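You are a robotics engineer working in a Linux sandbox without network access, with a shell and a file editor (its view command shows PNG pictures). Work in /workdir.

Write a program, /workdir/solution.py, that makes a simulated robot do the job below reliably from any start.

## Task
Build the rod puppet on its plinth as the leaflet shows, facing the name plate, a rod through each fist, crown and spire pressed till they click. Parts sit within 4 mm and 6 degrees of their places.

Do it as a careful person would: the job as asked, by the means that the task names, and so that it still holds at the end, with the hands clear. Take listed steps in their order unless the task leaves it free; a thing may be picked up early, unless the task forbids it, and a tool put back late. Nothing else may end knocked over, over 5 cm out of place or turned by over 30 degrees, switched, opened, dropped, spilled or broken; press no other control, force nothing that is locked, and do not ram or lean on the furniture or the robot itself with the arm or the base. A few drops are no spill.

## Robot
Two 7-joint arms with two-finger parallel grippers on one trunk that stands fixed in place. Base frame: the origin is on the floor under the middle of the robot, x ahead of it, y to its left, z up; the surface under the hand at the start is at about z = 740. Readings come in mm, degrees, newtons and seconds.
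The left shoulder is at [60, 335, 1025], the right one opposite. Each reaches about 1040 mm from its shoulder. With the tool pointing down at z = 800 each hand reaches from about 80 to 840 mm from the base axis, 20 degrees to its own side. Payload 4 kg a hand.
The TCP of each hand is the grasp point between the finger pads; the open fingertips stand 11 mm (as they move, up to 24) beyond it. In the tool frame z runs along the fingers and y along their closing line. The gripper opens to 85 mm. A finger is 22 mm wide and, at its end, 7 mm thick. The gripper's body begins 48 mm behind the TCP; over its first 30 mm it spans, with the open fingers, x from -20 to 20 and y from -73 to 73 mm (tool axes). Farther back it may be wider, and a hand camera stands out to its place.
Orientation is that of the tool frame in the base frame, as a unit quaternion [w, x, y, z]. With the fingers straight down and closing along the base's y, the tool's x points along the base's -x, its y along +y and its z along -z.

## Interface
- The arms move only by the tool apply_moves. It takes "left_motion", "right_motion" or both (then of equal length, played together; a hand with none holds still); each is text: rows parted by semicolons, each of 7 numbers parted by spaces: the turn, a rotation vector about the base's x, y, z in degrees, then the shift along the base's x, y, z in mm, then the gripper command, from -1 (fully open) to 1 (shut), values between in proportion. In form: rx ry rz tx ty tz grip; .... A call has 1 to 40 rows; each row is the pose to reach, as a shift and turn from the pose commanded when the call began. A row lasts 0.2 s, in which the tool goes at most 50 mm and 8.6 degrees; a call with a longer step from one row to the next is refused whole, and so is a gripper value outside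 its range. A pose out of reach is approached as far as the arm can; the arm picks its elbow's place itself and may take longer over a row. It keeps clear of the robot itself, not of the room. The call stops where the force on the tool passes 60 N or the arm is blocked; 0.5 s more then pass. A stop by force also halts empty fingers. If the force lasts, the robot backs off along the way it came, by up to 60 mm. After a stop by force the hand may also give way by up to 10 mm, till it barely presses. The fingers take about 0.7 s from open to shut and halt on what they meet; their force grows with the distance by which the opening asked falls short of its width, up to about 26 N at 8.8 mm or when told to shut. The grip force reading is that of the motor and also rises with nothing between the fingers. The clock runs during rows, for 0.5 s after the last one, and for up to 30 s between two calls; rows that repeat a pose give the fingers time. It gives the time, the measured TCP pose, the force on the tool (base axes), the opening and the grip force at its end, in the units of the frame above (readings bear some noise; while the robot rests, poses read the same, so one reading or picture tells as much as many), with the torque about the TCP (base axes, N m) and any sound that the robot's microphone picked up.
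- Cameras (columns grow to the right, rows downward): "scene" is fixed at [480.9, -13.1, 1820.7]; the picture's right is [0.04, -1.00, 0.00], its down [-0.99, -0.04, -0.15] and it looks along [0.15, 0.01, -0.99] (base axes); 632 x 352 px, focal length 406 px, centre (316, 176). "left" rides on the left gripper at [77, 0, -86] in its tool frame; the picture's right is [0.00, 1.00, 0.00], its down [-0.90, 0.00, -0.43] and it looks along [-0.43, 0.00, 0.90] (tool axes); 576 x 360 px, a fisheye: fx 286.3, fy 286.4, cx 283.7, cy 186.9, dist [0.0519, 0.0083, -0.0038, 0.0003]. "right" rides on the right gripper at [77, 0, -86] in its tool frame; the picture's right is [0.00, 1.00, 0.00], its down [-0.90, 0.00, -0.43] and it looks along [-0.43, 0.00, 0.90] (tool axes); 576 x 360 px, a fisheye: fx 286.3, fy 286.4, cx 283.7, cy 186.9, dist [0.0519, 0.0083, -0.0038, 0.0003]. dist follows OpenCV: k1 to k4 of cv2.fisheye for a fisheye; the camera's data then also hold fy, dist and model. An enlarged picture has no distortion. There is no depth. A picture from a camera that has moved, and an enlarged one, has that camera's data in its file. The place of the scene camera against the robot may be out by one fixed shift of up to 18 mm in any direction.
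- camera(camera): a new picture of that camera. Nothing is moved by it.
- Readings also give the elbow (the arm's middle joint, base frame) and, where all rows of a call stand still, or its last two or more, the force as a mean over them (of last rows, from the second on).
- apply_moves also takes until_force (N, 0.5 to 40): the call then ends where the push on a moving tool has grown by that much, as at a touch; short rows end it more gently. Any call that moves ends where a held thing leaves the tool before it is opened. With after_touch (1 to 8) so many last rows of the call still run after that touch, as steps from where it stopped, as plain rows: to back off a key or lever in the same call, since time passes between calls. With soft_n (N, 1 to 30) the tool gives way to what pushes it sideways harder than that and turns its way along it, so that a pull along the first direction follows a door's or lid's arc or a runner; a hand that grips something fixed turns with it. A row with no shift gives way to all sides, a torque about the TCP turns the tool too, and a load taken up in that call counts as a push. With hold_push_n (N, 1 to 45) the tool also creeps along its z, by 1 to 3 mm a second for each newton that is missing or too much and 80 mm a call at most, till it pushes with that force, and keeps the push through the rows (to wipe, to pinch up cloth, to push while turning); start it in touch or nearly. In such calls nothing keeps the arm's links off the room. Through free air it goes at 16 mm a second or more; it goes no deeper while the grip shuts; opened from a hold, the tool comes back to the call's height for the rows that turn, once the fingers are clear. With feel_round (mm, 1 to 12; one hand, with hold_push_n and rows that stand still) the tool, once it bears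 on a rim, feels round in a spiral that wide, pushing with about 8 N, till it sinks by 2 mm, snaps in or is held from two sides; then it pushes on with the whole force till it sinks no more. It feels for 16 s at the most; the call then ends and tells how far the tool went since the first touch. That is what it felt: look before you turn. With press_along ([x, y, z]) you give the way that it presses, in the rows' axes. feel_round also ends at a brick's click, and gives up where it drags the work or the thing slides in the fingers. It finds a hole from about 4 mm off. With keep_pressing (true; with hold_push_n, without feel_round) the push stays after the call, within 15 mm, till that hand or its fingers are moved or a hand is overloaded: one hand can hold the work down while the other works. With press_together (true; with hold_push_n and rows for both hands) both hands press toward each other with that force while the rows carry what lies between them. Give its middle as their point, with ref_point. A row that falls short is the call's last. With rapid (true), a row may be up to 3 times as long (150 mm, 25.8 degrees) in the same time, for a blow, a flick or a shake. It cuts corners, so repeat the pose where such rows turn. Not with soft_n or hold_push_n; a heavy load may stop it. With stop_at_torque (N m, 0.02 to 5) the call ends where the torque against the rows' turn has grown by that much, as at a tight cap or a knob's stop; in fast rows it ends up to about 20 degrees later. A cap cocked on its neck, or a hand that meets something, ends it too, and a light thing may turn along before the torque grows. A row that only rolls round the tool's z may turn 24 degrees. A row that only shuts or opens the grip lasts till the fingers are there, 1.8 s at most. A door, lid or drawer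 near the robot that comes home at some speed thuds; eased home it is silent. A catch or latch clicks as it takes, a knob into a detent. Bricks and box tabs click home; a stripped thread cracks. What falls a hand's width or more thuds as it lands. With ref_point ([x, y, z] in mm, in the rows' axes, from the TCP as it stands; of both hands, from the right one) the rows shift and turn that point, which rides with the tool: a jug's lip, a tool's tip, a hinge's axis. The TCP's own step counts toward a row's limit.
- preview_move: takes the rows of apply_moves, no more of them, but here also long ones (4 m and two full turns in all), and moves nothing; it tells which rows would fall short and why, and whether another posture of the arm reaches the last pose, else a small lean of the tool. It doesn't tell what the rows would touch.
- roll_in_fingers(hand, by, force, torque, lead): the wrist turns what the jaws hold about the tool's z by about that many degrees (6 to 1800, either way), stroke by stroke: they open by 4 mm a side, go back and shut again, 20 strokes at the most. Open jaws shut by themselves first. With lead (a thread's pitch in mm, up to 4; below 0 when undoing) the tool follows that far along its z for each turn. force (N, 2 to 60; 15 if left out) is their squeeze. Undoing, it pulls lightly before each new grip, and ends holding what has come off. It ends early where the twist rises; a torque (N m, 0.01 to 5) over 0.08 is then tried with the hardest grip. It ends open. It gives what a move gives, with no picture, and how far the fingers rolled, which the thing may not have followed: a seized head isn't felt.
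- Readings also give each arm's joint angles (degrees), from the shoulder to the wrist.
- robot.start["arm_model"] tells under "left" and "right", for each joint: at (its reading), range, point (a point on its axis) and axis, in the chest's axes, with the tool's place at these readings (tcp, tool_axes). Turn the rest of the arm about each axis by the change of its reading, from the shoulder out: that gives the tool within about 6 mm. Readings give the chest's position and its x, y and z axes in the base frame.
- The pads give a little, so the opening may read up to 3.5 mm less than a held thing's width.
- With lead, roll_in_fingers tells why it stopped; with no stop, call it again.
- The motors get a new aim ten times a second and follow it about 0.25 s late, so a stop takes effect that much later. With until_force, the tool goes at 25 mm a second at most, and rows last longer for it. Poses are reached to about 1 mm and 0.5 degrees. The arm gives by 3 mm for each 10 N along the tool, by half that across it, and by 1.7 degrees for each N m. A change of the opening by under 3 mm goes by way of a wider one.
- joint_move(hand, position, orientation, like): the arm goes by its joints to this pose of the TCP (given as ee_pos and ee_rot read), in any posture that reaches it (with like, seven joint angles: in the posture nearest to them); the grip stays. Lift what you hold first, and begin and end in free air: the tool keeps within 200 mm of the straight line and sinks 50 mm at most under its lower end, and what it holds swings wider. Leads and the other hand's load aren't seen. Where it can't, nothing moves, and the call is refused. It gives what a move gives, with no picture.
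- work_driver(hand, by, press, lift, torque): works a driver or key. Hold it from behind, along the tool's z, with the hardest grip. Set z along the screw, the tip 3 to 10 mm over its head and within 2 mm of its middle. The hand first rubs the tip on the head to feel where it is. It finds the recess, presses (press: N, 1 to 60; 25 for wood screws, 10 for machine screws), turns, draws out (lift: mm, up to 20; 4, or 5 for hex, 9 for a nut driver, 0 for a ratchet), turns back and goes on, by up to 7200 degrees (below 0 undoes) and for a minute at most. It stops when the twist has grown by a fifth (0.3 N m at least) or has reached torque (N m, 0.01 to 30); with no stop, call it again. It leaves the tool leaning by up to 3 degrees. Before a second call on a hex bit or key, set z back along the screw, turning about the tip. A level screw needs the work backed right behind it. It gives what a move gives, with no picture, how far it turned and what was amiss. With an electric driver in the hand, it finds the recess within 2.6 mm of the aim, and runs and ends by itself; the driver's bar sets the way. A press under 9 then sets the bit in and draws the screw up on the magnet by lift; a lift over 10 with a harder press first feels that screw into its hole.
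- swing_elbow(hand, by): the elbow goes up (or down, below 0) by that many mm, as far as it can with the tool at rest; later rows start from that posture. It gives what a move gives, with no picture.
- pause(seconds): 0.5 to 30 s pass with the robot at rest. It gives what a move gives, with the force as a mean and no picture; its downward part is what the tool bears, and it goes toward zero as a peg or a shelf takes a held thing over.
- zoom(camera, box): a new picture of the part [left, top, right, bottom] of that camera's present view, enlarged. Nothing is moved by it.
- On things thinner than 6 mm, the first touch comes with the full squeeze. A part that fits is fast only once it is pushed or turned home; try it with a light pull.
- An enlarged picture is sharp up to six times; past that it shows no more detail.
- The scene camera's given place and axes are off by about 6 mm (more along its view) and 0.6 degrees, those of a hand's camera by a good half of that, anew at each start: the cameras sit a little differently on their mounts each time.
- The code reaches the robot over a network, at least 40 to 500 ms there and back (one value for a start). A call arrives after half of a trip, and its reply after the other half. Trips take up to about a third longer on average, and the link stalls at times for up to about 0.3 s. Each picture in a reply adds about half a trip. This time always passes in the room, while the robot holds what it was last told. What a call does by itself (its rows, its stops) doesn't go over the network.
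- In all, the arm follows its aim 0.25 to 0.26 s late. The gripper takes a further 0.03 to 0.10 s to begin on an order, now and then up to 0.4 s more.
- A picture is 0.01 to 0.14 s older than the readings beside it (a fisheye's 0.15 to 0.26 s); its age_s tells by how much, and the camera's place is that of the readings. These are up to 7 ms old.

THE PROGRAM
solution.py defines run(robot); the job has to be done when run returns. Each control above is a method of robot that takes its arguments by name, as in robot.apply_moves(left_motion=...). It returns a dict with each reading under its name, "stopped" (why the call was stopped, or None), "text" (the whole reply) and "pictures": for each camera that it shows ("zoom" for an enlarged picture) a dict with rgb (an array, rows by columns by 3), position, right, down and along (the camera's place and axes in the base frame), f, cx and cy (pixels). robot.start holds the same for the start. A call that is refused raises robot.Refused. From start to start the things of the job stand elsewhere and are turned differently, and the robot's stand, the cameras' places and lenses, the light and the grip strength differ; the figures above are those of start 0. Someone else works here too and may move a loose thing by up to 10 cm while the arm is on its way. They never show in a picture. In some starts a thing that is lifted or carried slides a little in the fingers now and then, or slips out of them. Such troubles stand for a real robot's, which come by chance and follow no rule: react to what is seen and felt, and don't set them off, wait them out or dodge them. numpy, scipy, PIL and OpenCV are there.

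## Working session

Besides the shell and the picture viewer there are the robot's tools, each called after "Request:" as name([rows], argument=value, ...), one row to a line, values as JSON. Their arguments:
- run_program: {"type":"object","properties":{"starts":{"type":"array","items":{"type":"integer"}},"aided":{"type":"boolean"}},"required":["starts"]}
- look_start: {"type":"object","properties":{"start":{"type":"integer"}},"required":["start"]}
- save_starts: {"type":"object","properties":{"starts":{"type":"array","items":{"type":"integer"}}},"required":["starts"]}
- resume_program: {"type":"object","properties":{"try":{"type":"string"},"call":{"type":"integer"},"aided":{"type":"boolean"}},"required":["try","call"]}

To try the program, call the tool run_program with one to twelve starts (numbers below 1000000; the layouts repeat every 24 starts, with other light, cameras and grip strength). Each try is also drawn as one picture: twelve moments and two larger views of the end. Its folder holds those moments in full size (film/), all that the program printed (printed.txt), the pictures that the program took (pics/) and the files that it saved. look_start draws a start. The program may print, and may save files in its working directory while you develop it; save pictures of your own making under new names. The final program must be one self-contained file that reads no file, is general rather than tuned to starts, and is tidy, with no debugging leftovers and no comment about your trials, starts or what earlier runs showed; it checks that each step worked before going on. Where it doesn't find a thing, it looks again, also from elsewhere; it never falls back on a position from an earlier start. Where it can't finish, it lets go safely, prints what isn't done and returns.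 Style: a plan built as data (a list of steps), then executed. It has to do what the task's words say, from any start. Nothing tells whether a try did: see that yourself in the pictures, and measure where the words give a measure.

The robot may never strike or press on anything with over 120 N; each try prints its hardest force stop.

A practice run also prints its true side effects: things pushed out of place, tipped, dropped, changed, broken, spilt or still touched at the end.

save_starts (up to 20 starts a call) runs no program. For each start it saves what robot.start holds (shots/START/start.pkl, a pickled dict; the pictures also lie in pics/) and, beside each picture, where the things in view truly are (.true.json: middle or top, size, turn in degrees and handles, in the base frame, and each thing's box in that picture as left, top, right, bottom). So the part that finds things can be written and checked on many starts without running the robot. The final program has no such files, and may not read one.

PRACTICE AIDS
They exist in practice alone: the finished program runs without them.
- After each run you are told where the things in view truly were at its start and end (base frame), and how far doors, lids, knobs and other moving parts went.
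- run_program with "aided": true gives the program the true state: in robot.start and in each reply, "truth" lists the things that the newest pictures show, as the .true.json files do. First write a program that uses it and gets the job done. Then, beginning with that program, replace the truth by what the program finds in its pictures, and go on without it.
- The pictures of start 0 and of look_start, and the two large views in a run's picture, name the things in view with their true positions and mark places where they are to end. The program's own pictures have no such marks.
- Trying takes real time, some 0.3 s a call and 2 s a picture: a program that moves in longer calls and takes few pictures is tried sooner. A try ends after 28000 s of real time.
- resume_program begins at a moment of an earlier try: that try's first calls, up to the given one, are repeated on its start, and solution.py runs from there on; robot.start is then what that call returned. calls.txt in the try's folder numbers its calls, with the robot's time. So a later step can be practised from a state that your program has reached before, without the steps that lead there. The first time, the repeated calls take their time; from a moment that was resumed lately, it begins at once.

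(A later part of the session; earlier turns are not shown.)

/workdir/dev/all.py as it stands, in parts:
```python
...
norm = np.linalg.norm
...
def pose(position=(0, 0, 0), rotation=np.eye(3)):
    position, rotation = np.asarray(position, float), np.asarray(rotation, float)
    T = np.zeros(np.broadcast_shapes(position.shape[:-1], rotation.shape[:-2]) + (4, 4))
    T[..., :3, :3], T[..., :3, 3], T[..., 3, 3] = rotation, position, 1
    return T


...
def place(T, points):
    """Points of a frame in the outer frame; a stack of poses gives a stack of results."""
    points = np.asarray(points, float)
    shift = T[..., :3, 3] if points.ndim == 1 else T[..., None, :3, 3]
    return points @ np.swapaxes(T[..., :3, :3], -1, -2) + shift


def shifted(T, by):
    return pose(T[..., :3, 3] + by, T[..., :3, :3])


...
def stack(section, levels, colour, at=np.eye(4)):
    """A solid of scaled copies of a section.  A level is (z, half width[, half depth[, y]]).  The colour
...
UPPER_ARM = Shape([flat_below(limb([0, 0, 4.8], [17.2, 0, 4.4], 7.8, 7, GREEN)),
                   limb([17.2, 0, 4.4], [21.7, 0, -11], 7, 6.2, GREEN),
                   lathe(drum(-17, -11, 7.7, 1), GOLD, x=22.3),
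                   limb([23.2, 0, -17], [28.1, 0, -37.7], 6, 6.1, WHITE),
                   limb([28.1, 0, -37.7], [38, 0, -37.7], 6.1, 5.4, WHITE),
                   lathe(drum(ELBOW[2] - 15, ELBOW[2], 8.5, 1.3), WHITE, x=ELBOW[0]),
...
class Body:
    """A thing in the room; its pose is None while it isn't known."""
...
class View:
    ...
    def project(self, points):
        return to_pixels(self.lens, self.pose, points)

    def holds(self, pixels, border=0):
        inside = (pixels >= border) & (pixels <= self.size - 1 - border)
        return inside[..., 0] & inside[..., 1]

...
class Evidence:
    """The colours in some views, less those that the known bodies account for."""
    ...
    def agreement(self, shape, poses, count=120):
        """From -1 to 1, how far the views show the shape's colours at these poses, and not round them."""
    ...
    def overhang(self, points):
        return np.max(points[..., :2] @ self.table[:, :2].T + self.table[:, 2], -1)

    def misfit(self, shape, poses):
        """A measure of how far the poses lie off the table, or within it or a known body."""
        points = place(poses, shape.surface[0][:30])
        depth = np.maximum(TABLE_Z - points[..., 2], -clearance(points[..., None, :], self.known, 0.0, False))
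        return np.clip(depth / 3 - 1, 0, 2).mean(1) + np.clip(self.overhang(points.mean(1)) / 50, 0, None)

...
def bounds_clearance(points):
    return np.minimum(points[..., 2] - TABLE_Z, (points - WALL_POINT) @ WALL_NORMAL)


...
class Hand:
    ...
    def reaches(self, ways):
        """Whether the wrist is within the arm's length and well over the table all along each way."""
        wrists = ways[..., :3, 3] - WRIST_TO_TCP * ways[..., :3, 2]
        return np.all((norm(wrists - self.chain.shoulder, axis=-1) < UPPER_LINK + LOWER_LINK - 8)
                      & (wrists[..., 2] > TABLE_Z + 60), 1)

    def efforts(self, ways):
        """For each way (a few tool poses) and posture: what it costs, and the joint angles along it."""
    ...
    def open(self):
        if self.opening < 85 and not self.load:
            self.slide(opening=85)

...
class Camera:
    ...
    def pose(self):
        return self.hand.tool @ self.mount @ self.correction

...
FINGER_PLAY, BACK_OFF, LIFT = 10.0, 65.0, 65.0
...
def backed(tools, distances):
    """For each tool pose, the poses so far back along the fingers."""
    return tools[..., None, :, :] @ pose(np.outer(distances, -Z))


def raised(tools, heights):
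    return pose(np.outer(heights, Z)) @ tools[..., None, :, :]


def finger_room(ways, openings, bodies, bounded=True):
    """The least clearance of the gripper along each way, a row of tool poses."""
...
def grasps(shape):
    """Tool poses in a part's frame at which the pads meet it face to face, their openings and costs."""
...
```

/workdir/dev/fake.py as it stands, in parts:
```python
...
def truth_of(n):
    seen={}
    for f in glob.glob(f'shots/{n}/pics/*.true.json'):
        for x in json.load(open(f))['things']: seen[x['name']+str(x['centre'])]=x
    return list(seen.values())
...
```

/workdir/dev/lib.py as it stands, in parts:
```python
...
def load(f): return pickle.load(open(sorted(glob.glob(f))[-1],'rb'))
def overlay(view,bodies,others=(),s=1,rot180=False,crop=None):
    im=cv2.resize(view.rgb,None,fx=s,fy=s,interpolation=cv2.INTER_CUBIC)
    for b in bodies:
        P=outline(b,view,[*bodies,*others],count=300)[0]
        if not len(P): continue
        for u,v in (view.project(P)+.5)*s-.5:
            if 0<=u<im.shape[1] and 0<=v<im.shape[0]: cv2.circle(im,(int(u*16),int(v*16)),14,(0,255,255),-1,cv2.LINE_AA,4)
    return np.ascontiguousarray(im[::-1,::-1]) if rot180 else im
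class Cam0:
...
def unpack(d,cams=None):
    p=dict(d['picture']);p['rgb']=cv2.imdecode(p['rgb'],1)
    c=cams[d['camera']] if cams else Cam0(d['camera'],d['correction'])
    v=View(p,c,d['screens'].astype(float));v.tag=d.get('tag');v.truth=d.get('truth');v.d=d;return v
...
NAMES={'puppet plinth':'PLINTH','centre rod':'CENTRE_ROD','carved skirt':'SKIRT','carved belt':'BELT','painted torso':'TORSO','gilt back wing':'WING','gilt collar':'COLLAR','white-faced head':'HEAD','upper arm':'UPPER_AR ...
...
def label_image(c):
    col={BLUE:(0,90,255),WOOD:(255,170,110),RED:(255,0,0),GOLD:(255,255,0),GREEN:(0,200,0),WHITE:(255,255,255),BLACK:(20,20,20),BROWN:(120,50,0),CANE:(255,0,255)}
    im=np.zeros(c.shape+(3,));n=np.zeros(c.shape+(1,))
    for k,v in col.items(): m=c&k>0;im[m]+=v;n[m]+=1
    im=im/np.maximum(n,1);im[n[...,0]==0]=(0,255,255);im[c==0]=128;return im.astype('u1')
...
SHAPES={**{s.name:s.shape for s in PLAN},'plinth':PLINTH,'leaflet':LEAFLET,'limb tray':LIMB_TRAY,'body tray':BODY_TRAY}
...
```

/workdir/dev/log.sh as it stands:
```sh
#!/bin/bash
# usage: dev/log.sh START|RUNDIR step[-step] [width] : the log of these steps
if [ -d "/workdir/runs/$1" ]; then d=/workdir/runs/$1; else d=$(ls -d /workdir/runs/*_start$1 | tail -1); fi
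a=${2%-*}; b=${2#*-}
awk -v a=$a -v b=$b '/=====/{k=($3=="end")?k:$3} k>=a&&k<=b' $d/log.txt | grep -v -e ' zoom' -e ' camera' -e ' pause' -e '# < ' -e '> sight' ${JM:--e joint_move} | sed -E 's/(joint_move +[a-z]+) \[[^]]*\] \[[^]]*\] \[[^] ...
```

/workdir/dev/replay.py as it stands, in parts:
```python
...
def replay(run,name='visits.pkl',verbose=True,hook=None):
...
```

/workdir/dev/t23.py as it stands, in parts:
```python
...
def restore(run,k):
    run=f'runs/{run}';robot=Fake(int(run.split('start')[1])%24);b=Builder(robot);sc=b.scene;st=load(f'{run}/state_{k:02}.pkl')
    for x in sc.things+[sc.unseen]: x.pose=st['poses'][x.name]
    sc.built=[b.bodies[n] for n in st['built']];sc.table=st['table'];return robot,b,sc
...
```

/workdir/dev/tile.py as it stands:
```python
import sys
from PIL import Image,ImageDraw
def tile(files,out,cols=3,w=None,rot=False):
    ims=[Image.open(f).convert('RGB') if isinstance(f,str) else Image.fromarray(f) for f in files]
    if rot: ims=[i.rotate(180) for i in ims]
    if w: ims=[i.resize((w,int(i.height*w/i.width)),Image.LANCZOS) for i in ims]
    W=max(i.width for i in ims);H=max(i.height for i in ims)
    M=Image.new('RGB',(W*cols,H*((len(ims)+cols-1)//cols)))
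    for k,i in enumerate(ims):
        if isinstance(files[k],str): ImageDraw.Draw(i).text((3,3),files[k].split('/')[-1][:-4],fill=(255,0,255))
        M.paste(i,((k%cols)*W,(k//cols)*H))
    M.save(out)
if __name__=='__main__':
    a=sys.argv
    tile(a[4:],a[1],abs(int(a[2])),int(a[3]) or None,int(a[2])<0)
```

View /workdir/dev/t.png

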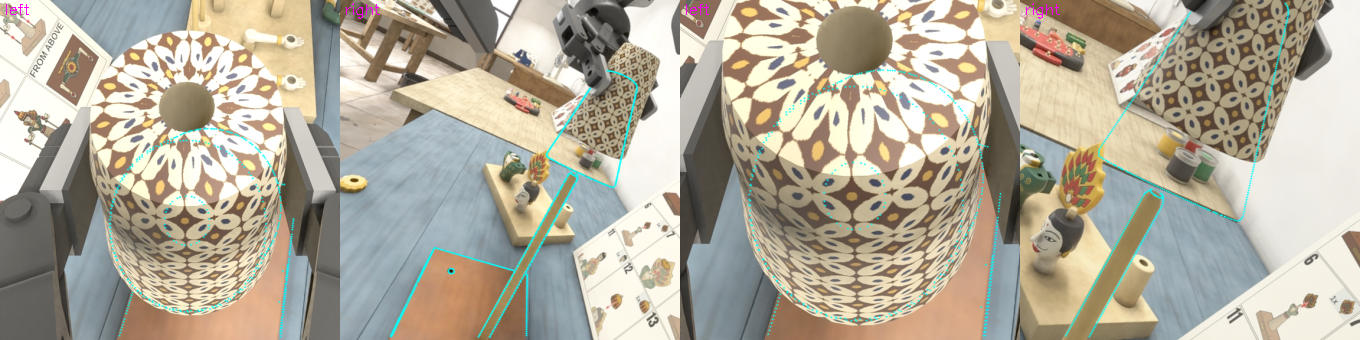

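```bash
cd /workdir; for r in runs/021_* runs/017_*; do grep -A1 SLID $r/log.txt | grep -v '^--' | paste - - | sed "s/^/${r#runs\/} /; s/  */ /g; s/# //g" | awk '{print}' | python3 -c "
import sys,re,numpy as np
for l in sys.stdin:
    m=re.search(r'SLID \[([^]]*)\] (\d+)',l);v=np.array(m[1].split(),float)
    if np.linalg.norm(v)>3 or int(m[2])>5: print(l.strip()[:200])
"; done; echo; dev/log.sh 27 8 | head -40
```

```text
021_start29 SLID [-0.6 -2.8 -2.1] 2 deg	 look 61: right hand rod m=0.93 L=579 d=[ 0.3 -0. -0.2] r=[-0.2 -0.1 0.1] E=[-0.3 1.6 1.7] tilt 1/2
021_start33 SLID [ 2.4 -0.7 -17.1] 2 deg	 look 60: right hand rod m=0.74 L=462 d=[-0.3 0.3 0.3] r=[ 0.1 -0.1 0.1] E=[ 1.3 -0.7 -16.4] tilt 0/0
021_start33 SLID [ 2.9 -6.3 8.4] 4 deg	 look 61: right hand rod m=0.89 L=526 d=[-1.7 2. 1.9] r=[1.1 0.8 0. ] E=[ 3.3 -4.3 -6.1] tilt 3/1
021_start44 SLID [ -1.3 1.9 -30. ] 17 deg	 look 6: skirt m=0.67 L=1178 d=[-0.4 -0.8 -0.4] r=[-0.3 1.4 -1.1] E=[ -2.8 1.8 -30.1] tilt 17/0
017_start0 SLID [-1.6 -1.5 2.4] 2 deg	 look 10: centre rod m=0.94 L=767 d=[ 1.3 1.1 -2. ] r=[ 0.1 -0. 1.2] E=[ 0.8 -0.7 1.9] tilt 1/1
017_start9 SLID [-0.2 -2.7 1.5] 1 deg	 look 40: right upper arm m=0.84 L=785 d=[ 0.5 0.5 -0.6] r=[0.2 0.2 0.3] E=[0.1 0.4 1.2] yaw-1 tilt 0/0

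===== 8 left forearm call 562 sim 1134 real 1372 cpu 295 mem 456
563 1138s mv R 2r 0 0 0 0 0 0 -1 -> [606.2,18.3,893.9] [0.3,-0.2,0.3] 85.2 
> pickings left forearm
> watch left
look 44: left forearm m=0.94 L=424 d=[0.5 0.2 -0.3] r=[0.6 -2.7 0.3] E=[-0.1 0.8 -0 ] yaw+0 tilt 3/3
grasp at [-8 -30 20] z=[0.48 0.26 -0.84] y=[-0.87 -0 -0.5 ] w=12.4; world z=[0.3 -0.48 -0.83]
> grip right left forearm
573 1158s mv R 6r 0.6 -2.7 0.3 4.2 -12.6 -21.4 0.5 -> [650.9,-243.8,829] [-0.4,-0.6,-0.3] 21.7 
574 1160s mv R 9r 0 0 0 9.6 -15.2 -26.4 0.5 5 -> [660.8,-260,802.8] [1.1,-0.5,-0.2] 21.7 
575 1162s mv R 5r 0 0 0 2.8 -3.6 -6.1 0.5 5 -> [663.9,-263.2,796.7] [0.8,-0.6,1] 21.7 
576 1163s mv R 2r 0 0 0 0 0 0 1 -> [664,-263.5,797.4] [-0.3,-1.5,1.5] 14.7 
577 1166s mv R 12r 0 0 0 0 0 65 1 -> [664.3,-263.3,854.6] [0.8,-0.2,0.5] 0.2 {'stopped': 'stopped in row 11 (right hand): the held thing left the tool; the commanded pose
578 1168s mv R 2r 0 0 0 0 0 0 -1 -> [664.2,-263.2,854.8] [0.5,0.3,-0.2] 85.2 
surveyed; missing: []
> pickings left forearm
> watch left
look 45: left forearm m=0.95 L=449 d=[0.9 -0.3 -0.3] r=[-0.1 -1.9 -0.1] E=[0.1 -0.1 0.2] yaw0 tilt 3/3
grasp at [0 -30 22] z=[0 0.26 -0.97] y=[1 0 0] w=12.4; world z=[0.31 -0.02 -0.95]
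> grip right left forearm
649 1310s mv R 6r -0.1 -1.9 -0.1 5.9 -0.6 -24.7 0.5 -> [650.4,-324.8,837.7] [-0.7,0.6,0.5] 22.4 
650 1313s mv R 8r 0 0 0 10 -0.5 -30.4 0.5 5 -> [661,-325.4,806.7] [0.1,0,0.3] 22.4 
651 1314s mv R 5r 0 0 0 1.6 -0.5 -7.8 0.5 5 -> [661.5,-326.4,798.6] [0.1,0.3,0.4] 22.4 
652 1316s mv R 2r 0 0 0 0 0 0 1 -> [662.1,-325.7,799.4] [-0.3,-0.1,1.9] 11.5 
653 1319s mv R 12r 0 0 0 0 0 65 1 -> [661.2,-326.5,864.5] [-0.3,-0.4,-0.9] 11.5 
> fit_part left forearm right
> watch left
> enter left forearm right left upper arm
look 46: left forearm m=0.81 L=723 d=[0.6 0.3 0.7] r=[-1.2 0.5 -0.1] E=[1 -0.3 -0.5] yaw+0 tilt 1/1
look 46: left upper arm m=0.87 L=822 d=[-0 -0.8 0.1] r=[-0.1 0 0.7] E=[0.9 0 0.2] yaw-1 tilt 3/3
doubt 0.20
662 1338s mv R 11r 3.8 0.4 1.2 0.9 -3 -28 1 2.5 -> [699.5,-113.7,948.2] [-0.2,0.1,0.6] 10.7 
look 47: left forearm m=0.73 L=672 d=[-0.1 -0.1 0 ] r=[-0.3 0.1 0.1] E=[0.7 0.4 -0.2] yaw+0 tilt 2/3
look 47: left upper arm m=0.85 L=783 d=[-0.3 -0.8 0 ] r=[-0 -0.1 -0.1] E=[0.8 0 0.2] yaw-1 tilt 3/3
doubt 0.19
668 1345s mv R 5r 0.4 -0.2 0.1 -0.5 0.4 -7 1 2.5 -> [698.5,-113.5,942] [0.1,0.2,0.6] 10.7 
669 1347s mv R 5r -0.3 -0.3 -0.5 0 0.2 -3.4 1 2.5 -> [698.8,-113.2,937.6] [0.1,0.6,0.3] 10.7 
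671 1352s mv R 15r -0.1 0.1 0 -0.2 0.4 -7.7 1 2.5 -> [698.3,-112.3,931.1] [-1.4,0.5,1] 10.7 
> settle left forearm right
672 1356s mv R 19r 0.4 -0.2 -1 -0.9 0.5 -12.4 1 2.5 -> [697.8,-111.2,919.8] [-0.7,0.6,1] 10.7 TOUCH 19
673 1358s mv R 3r 0 0 0 0 0 0 0.5 -> [697.9,-111.3,919.8] [0.7,-0.1,0.6] 20.6 
```

```bash
cd /workdir; dev/log.sh 41 4 | grep -v ' mv '; dev/log.sh 25 6 | grep -v ' mv '; dev/log.sh 29 7 | grep -v ' mv '
```

```text
===== 4 wing call 295 sim 679 real 878 cpu 203 mem 432
> pickings wing
> watch right
look 20: wing m=0.85 L=719 d=[-1.1 1.6 0 ] r=[-0.3 0.2 0.2] E=[-1.2 0.9 1.4] yaw+0 tilt 0/0
grasp at [-4 0 49] z=[0.71 -0 -0.71] y=[-0 1 0] w=8.0; world z=[0.2 -0.68 -0.71]
> grip left wing
> hand_over wing left
!! hand_over Stuck neither hand can fit the wing as it is held
> set_down left
!! set_down NoWay the left hand finds no clear way
> hand_over wing left
!! hand_over Stuck neither hand can fit the wing as it is held
> set_down left
!! set_down NoWay the left hand finds no clear way
> set_down left
!! set_down NoWay the left hand finds no clear way
===== end call 312 sim 719 real 909 cpu 205 mem 432
===== 6 left upper arm call 468 sim 966 real 1229 cpu 266 mem 455
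> pickings left upper arm
!! pickings Lost the left upper arm wasn't found
surveyed; missing: []
> pickings left upper arm
!! pickings NoWay no hand can pick up the left upper arm
> make_room left upper arm
!! make_room Lost no hand can get at the left upper arm
surveyed; missing: []
> pickings left upper arm
!! pickings NoWay no hand can pick up the left upper arm
> make_room left upper arm
!! make_room Lost no hand can get at the left upper arm
surveyed; missing: []
> pickings left upper arm
!! pickings NoWay no hand can pick up the left upper arm
> make_room left upper arm
!! make_room Lost no hand can get at the left upper arm
===== end call 649 sim 1358 real 1527 cpu 348 mem 455
===== 7 right upper arm call 439 sim 959 real 1121 cpu 254 mem 469
> pickings right upper arm
!! pickings Lost the right upper arm wasn't found
surveyed; missing: []
> pickings right upper arm
> watch left
look 35: right upper arm m=0.90 L=427 d=[-0.8 1 -0 ] r=[-1.9 -0.9 -0.2] E=[0.3 0.9 1.5] yaw0 tilt 89/90
grasp at [50 -18 -38] z=[0 1 -0] y=[0 -0 1] w=15.0; world z=[0 -0.01 -1 ]
> grip right right upper arm
> hand_over right upper arm right
!! hand_over Stuck neither hand can fit the right upper arm as it is held
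> set_down right
surveyed; missing: []
> pickings right upper arm
> watch right
look 36: right upper arm m=0.90 L=621 d=[-0.7 0.4 0.3] r=[-0.1 -0.2 -0 ] E=[-0.4 0.6 1.2] yaw+0 tilt 90/90
grasp at [-4 -18 -1] z=[0 1 -0] y=[-0 -0 -1] w=26.6; world z=[0 -0.01 -1 ]
> grip left right upper arm
> hand_over right upper arm left
look 37: right upper arm m=0.59 L=537 d=[0.8 0.5 1.6] r=[-0.9 0.6 -1.1] E=[0.2 2.1 1.6] yaw0 tilt 148/148
grasp at [45 19 -38] z=[0.26 -0.97 0 ] y=[0 0 1] w=15.0; world z=[0.32 0.88 0.36]
> grip right right upper arm
> fit_part right upper arm right
> watch left
> enter right upper arm right torso
look 38: right upper arm m=0.79 L=523 d=[-2.1 2.1 2 ] r=[-1.7 0.2 -0.3] E=[-0.6 1.2 1.1] yaw-1 tilt 2/0
look 38: torso m=0.66 L=272 d=[1.2 0.6 -0 ] r=[-0.9 0.5 0.5] E=[-0.1 3 2.2] yaw+0 tilt 1/0
doubt 0.52
look 39: right upper arm m=0.82 L=533 d=[-0.3 0.5 0.1] r=[0.1 -0.1 -0.2] E=[-0.8 1.8 1.2] yaw-1 tilt 1/1
look 39: torso m=0.69 L=352 d=[0.8 -0.7 -0 ] r=[0 -0.1 0.3] E=[-0.1 2.8 1.9] yaw+1 tilt 1/0
doubt 0.40
> watch left
look 40: right upper arm m=0.85 L=1096 d=[-0.2 -0.3 -0.2] r=[1.5 0.1 0.5] E=[-1 1.5 1 ] yaw0 tilt 1/1
look 40: torso m=0.85 L=852 d=[0.9 -1.4 -0.4] r=[0.9 0.2 -0.7] E=[-0.2 2.3 1.5] yaw0 tilt 0/0
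doubt 0.16
> settle right upper arm right
> check right upper arm
look 41: right upper arm m=0.85 L=910 d=[-0.4 -0.5 0.3] r=[-2.3 0.7 0.6] E=[-1.1 1.7 2 ] yaw+0 tilt 3/3
look 41: torso m=0.88 L=439 d=[0.7 -0.2 -0.1] r=[0.1 -0.1 1.4] E=[-0.3 1.9 1.7] yaw+0 tilt 0/0
look 41: plinth m=0.94 L=1165 d=[0.8 -0.5 -0.4] r=[-0 0.1 -0.1] E=[-0.1 1.4 1.3] yaw0 tilt 0/0
```

```bash
cd /workdir; cat dev/sv.py; ls runs/021_start25 runs/021_start29 | head -60 | tr '\n' ' '; cat > dev/arms.py <<'E'
# usage: arms.py RUN visitsfile : crops of the survey views round the true upper arms, with the found outlines
from fake import *
def show(run,name='visits.pkl',what='upper arm',n=5,size=250,out='dev/t.png',half=75):
    run=f'runs/{run}';rec=pickle.load(open(f'{run}/{name}','rb'));cams={k:Cam0(k) for k in('left','right')}
    V=[]
    for vs in rec['visits']:
        for d in vs: V.append(unpack(d))
    T=[x for x in truth_of(int(run.split('start')[1])%24) if x['name']==what]
    B=[Body(k,SHAPES[k],P) for k,P in rec['after'].items() if P is not None]
    rows=[]
    for x in T:
        c=np.array(x['centre']);ims=[]
        for v in sorted(V,key=lambda v:-v.lens['f']/norm(c-v.eye)*v.holds(v.project(c),30))[:n]:
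            s=size/(2*half*v.lens['f']/norm(c-v.eye));v.rgb=(255*(v.lens['rgb']/255.)**.75).astype('u1')
            im=overlay(v,[b for b in B if b.shape is globals()[NAMES[what]]],[b for b in B if b.shape is not globals()[NAMES[what]]],s=s)
            im=cv2.getRectSubPix(im,(size,size),tuple((v.project(c)*s).tolist()));ims.append(im[::-1,::-1] if v.pose[2,1]>0 else im)
        rows.append(np.hstack(ims));print(x['centre'],x['tilt'],[round(norm(b.centre-c),1) for b in B if b.shape is globals()[NAMES[what]]])
    cv2.imwrite(out,np.vstack(rows)[...,::-1])
if __name__=='__main__': show(*sys.argv[1:])
E
python3 dev/arms.py 021_start25 visits2.pkl; cp dev/t.png dev/t2.png; python3 dev/arms.py 021_start25 visits.pkl;  python3 -c "
import cv2,numpy as np;cv2.imwrite('dev/t.png',np.vstack([cv2.imread('dev/t.png'),cv2.imread('dev/t2.png')]))"
```

```text
# usage: sv.py RUN views [size]: survey pictures and their colour labels
from lib import *
run='runs/'+sys.argv[1];cams,V=scene_cams(run);size=int(sys.argv[3]) if len(sys.argv)>3 else 400
print(len(V),[v.camera.name[0]+('z' if 'dist' not in v.lens else '') for v in V])
cols=[]
for i in map(int,sys.argv[2].split(',')):
    v=V[i];ims=[]
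    for im in (v.rgb,label_image(v.colours)):
        k=size/max(im.shape[:2]);im=cv2.resize(im,None,fx=k,fy=k,interpolation=cv2.INTER_AREA)
        if v.pose[2,1]>0: im=im[::-1,::-1]
        c=np.zeros((int(size*.8),size,3),'u1');im=im[:c.shape[0]];c[:im.shape[0],:im.shape[1]]=im;ims.append(c)
    cols.append(np.vstack(ims))
cv2.imwrite('dev/t.png',np.hstack(cols)[...,::-1])
runs/021_start25: calls.txt film film.png log.txt looks pics printed.txt solution.py state_00.pkl state_01.pkl state_02.pkl state_03.pkl state_04.pkl state_05.pkl state_06.pkl visits.pkl visits2.pkl visits3.pkl visits4.pkl  runs/021_start29: calls.txt film film.png log.txt looks pics printed.txt solution.py state_00.pkl state_01.pkl state_02.pkl state_03.pkl state_04.pkl state_05.pkl state_06.pkl state_07.pkl state_08.pkl state_09.pkl state_10.pkl state_11.pkl state_12.pkl state_13.pkl visits.pkl visits2.pkl visits3.pkl [589.0, -469.0, 760.0] 126 [np.float64(46.2), np.float64(1.4)]
[597.0, -425.0, 768.0] 90 [np.float64(1.3), np.float64(45.1)]
[589.0, -469.0, 760.0] 126 []
[597.0, -425.0, 768.0] 90 []
```

View /workdir/dev/t.png

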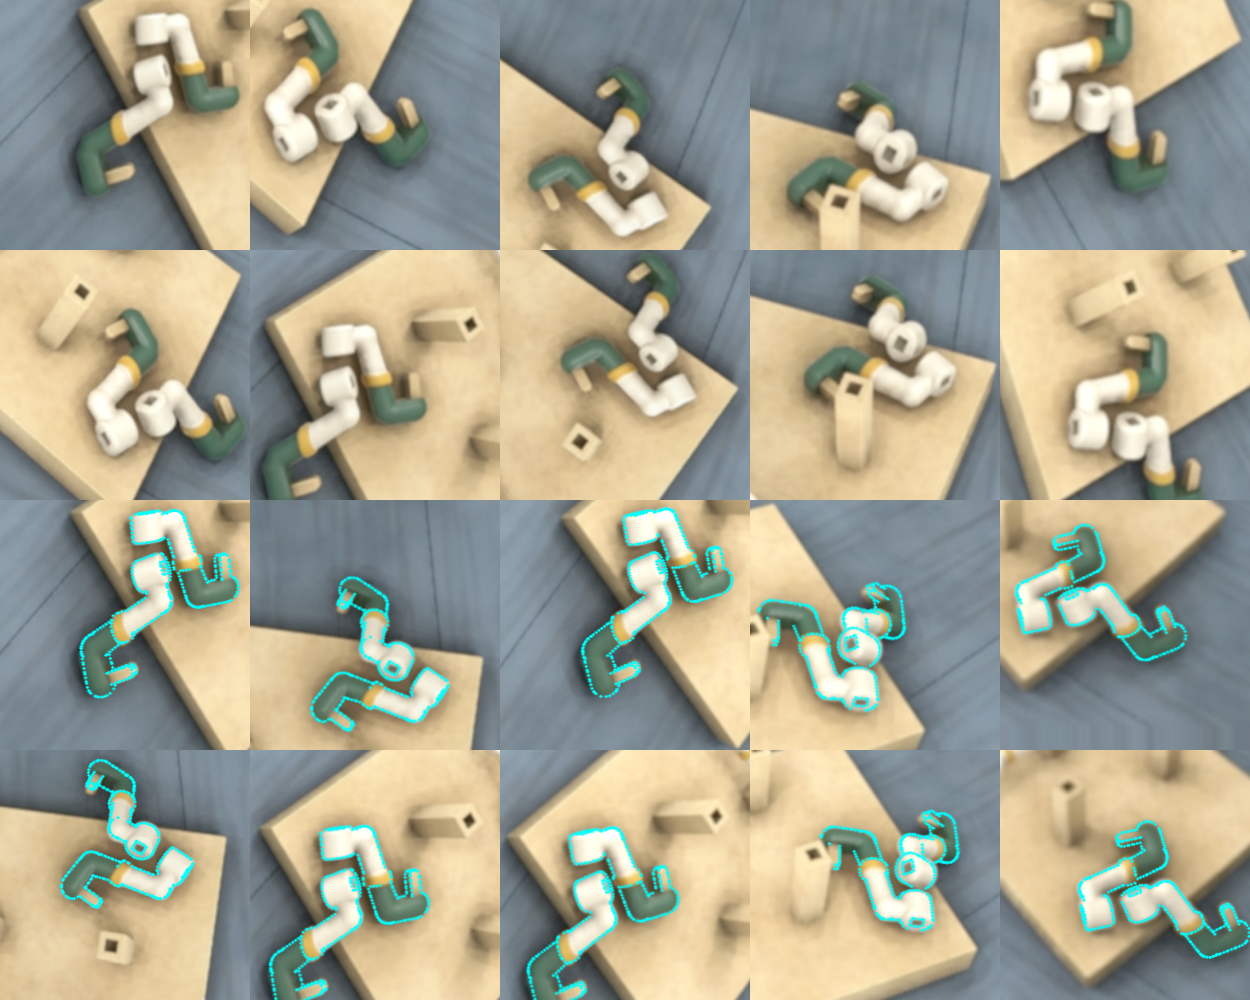

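```bash
cd /workdir; (timeout 280 python3 dev/replay.py 021_start25 | cut -c1-900) & (timeout 280 python3 dev/replay.py 021_start29 | cut -c1-900); wait
cat > dev/t24.py <<'E'
from t23 import *
robot,b,sc=restore('021_start25',6)
A=load('runs/021_start25/visits2.pkl')['after']
for x in sc.things: x.pose=A[x.name]
tools,widths,own=grasps(UPPER_ARM);print(len(tools))
for part in [p for p in sc.loose if p.shape is UPPER_ARM]:
    at=part.pose@tools;bodies=[x for x in sc.known if x is not part];h=sc.hands[1]
    ways=np.stack([backed(at,[BACK_OFF])[:,0],at,shifted(at,65*Z)],1)
    r=h.reaches(ways);f1=finger_room(raised(at,[0,8,20,40]),widths,bodies);f2=finger_room(backed(at,[0,8,20,40,65]),widths+10,bodies);e=h.efforts(ways)[0].min(1)
    print(part.centre,'reach',r.sum(),'room',(f1>1).sum(),(f2>1).sum(),'all',(r&(f1>1)&(f2>1)).sum(),'effort',np.isfinite(e).sum(),(np.isfinite(e)&(f1>1)&(f2>1)).sum())
    for i in np.argsort(-np.minimum(f1,f2))[:8]: print(tools[i,:3,3].round(),at[i,:3,2],widths[i].round(),f1[i].round(1),f2[i].round(1),r[i],e[i].round(1), bounds_clearance(at[i,:3,3]).round())
E
python3 dev/t24.py
```

```text
runs/021_start29 52s missing ['right upper arm'] errors {}
  true 
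  false
runs/021_start25 59s missing ['left upper arm', 'right upper arm'] errors {'left forearm': 3, 'right hand rod': 3}
  true , leaflet/s 0.49(0.46,0.56), limb tray/s 0.64(0.71,0.48), limb tray/s 0.64(0.72,0.49), limb tray/s 0.64(0.72,0.49), limb tray/s 0.64(0.72,0.49), crown/s 0.55(0.66,0.33), crown/l 0.54(0.67,0.30), crown/l 0.54(0.66,0.30), crown/l 0.55(0.67,0.30)
  false
1852
[ 597.41 -424.51  769.08] reach 84 room 0 0 all 0 effort 392 0
[  6. -19.  -1.] [ 0.37  0.32 -0.87] 27.0 0.0 0.1 True 0.2 47.0
[  6. -19.  -1.] [ 0.37  0.32 -0.87] 27.0 0.0 0.1 True 0.2 47.0
[ 40.  -5. -45.] [ 0.8  -0.54 -0.27] 31.0 -3.2 -3.2 True 1.8 35.0
[  1. -19.  -1.] [ 0.18  0.16 -0.97] 27.0 -4.0 -3.3 True 0.0 48.0
[  1. -19.  -1.] [ 0.18  0.16 -0.97] 27.0 -4.0 -3.3 True 0.0 48.0
[ 39. -11. -43.] [ 0.71 -0.49 -0.51] 31.0 -4.0 -2.1 True inf 40.0
[ 39. -11. -43.] [ 0.71 -0.49 -0.51] 31.0 -4.0 -2.1 True inf 40.0
[ 39. -15. -40.] [ 0.58 -0.4  -0.71] 31.0 -5.1 -1.0 True 1.4 44.0
[ 589.51 -468.96  761.28] reach 394 room 1 0 all 0 effort 494 0
[-10.   0. -27.] [-0.67 -0.19 -0.72] 6.0 2.5 -0.5 False inf 36.0
[-10.   0. -27.] [-0.67 -0.19 -0.72] 6.0 -1.7 -1.7 False inf 36.0
[ 38. -13. -39.] [ 0.31 -0.24 -0.92] 31.0 -3.2 -3.2 True 0.3 43.0
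[ 38. -13. -39.] [ 0.31 -0.24 -0.92] 31.0 -3.2 -3.2 True 0.8 43.0
[ 11.  -9. -36.] [-0.4   0.14 -0.91] 15.0 -3.2 -3.7 True 3.7 44.0
[ 11.  -9. -36.] [-0.4   0.14 -0.91] 15.0 -3.2 -3.7 True 3.7 44.0
[ 37. -16. -36.] [ 0.54  0.21 -0.81] 31.0 -3.5 -4.8 True 0.6 42.0
[ 37. -16. -36.] [ 0.54  0.21 -0.81] 31.0 -3.5 -4.8 True 0.5 42.0
```

```bash
cd /workdir; cat > dev/t25.py <<'E'
from replay import *
import lib
run=sys.argv[1];T=[x for x in truth_of(int(run.split('start')[1])%24) if x['name']=='upper arm' and x['tilt']>10]
g=Evidence.guesses;c=Evidence.climb
def near(P): return [np.sort(norm(place(P,UPPER_ARM.centre)-x['centre'],axis=1))[:1].round() for x in T] if len(P) else None
def guesses(s,shape,up):
    P=g(s,shape,up)
    if shape is UPPER_ARM:
        print('guesses',up,len(P),near(P),[s.overhang(np.array(x['centre'])).round() for x in T],len(s.views))
        if not up: pickle.dump((s.maps,),open('/tmp/maps.pkl','wb'));ims=[]
        if not up:
            p=np.array(T[0]['centre'])
            for v,m in sorted(zip(s.views,s.maps),key=lambda a:-a[0].lens['f']/norm(p-a[0].eye)*a[0].holds(a[0].project(p),30))[:6]:
                r=int(70*v.lens['f']/norm(p-v.eye));ims.append(np.vstack([cv2.resize(cv2.getRectSubPix(i,(2*r,2*r),tuple(v.project(p).tolist())),(200,200)) for i in (v.rgb,label_image(v.colours),label_image(m))]))
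            cv2.imwrite('dev/t.png',np.hstack(ims)[...,::-1])
    return P
def climb(s,shape,P,*a):
    Q=c(s,shape,P,*a)
    if shape is UPPER_ARM and len(Q): print('climb',near(Q),s.agreement(shape,Q),s.misfit(shape,Q))
    return Q
Evidence.guesses=guesses;Evidence.climb=climb
replay(run)
E
python3 dev/t25.py 021_start25 | cut -c1-200
```

```text
guesses True 1500 [array([980.]), array([935.])] [np.float64(-189.0), np.float64(-215.0)] 24
climb [array([1026.]), array([981.])] [ 0.1  -0.05 -0.06] [0. 0. 0.]
guesses False 6000 [array([1.]), array([2.])] [np.float64(-189.0), np.float64(-215.0)] 24
climb [array([1039.]), array([994.])] [0.4  0.41 0.36] [0. 0. 0.]
climb [array([66.]), array([27.])] [-0.36 -0.39 -0.45] [0. 0. 0.]
guesses True 1500 [array([980.]), array([935.])] [np.float64(-189.0), np.float64(-215.0)] 24
climb [array([1026.]), array([981.])] [ 0.1  -0.05 -0.06] [0. 0. 0.]
guesses False 6000 [array([1.]), array([2.])] [np.float64(-189.0), np.float64(-215.0)] 24
climb [array([1039.]), array([994.])] [0.4  0.41 0.36] [0. 0. 0.]
climb [array([66.]), array([27.])] [-0.36 -0.39 -0.45] [0. 0. 0.]
runs/021_start25 67s missing ['left upper arm', 'right upper arm'] errors {'left forearm': 3, 'right hand rod': 3}
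  true , leaflet/s 0.49(0.46,0.56), limb tray/s 0.64(0.71,0.48), limb tray/s 0.64(0.72,0.49), limb tray/s 0.64(0.72,0.49), limb tray/s 0.64(0.72,0.49), crown/s 0.55(0.66,0.33), crown/l 0.54(0.67,0.30)
  false
```

View /workdir/dev/t.png

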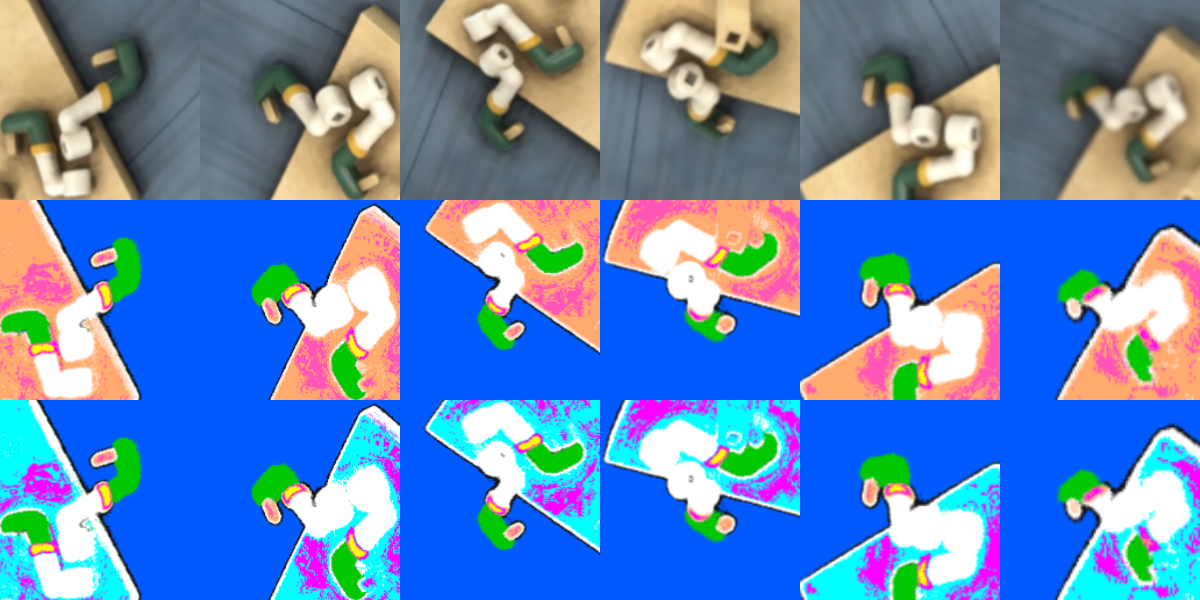

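```bash
cd /workdir; wc -l src/*.py; ls dev runs | head -80; cat dev/dev.json; cat dev/build.sh
```

```text
    21 src/00_head.py
    85 src/10_geom.py
   170 src/20_shapes.py
   103 src/25_models.py
    76 src/30_kin.py
   364 src/40_vision.py
   180 src/45_search.py
    79 src/50_room.py
   290 src/55_hand.py
   240 src/60_scene.py
   143 src/65_grasps.py
    58 src/90_plan.py
   592 src/95_work.py
  2401 total
dev:
all.py
arms.py
base.py
build.sh
c1.py
c2.py
c3.py
collect_base.py
collect_survey.py
colour_feat.pkl
colour_rows.pkl
colour_views.pkl
common.py
dev.json
ed.py
exp1.py
exp1r.py
fake.py
found_15.pkl
found_17.pkl
found_19.pkl
g.py
hist.py
kin_test.py
lib.py
log.sh
m0.png
m1.png
m1.py
m2.png
m2.py
m3.png
mont.py
ortho.py
par.sh
rect.py
refine.py
replay.py
show_parts.py
showpart.py
smoke.py
survey_poses.pkl
sv.py
t.png
t.py
t1.py
t10.py
t11.py
t12.py
t13.py
t14.py
t15.py
t16.py
t17.py
t18.py
t19.py
t2.png
t2.py
t20.py
t21.py
t22.py
t23.py
t24.py
t25.py
t3.py
t4.py
t5.py
t6.py
t7.py
t8.py
t9.py
t_12.png
t_15.png
t_17.png
t_19.png
tail.py
tile.py
v.py

{"attempts":4}
#!/bin/bash
# usage: dev/build.sh [tail.py ...]
cd /workdir; cat src/*.py "$@" > solution.py; python3 -m py_compile solution.py && wc -l solution.py
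```

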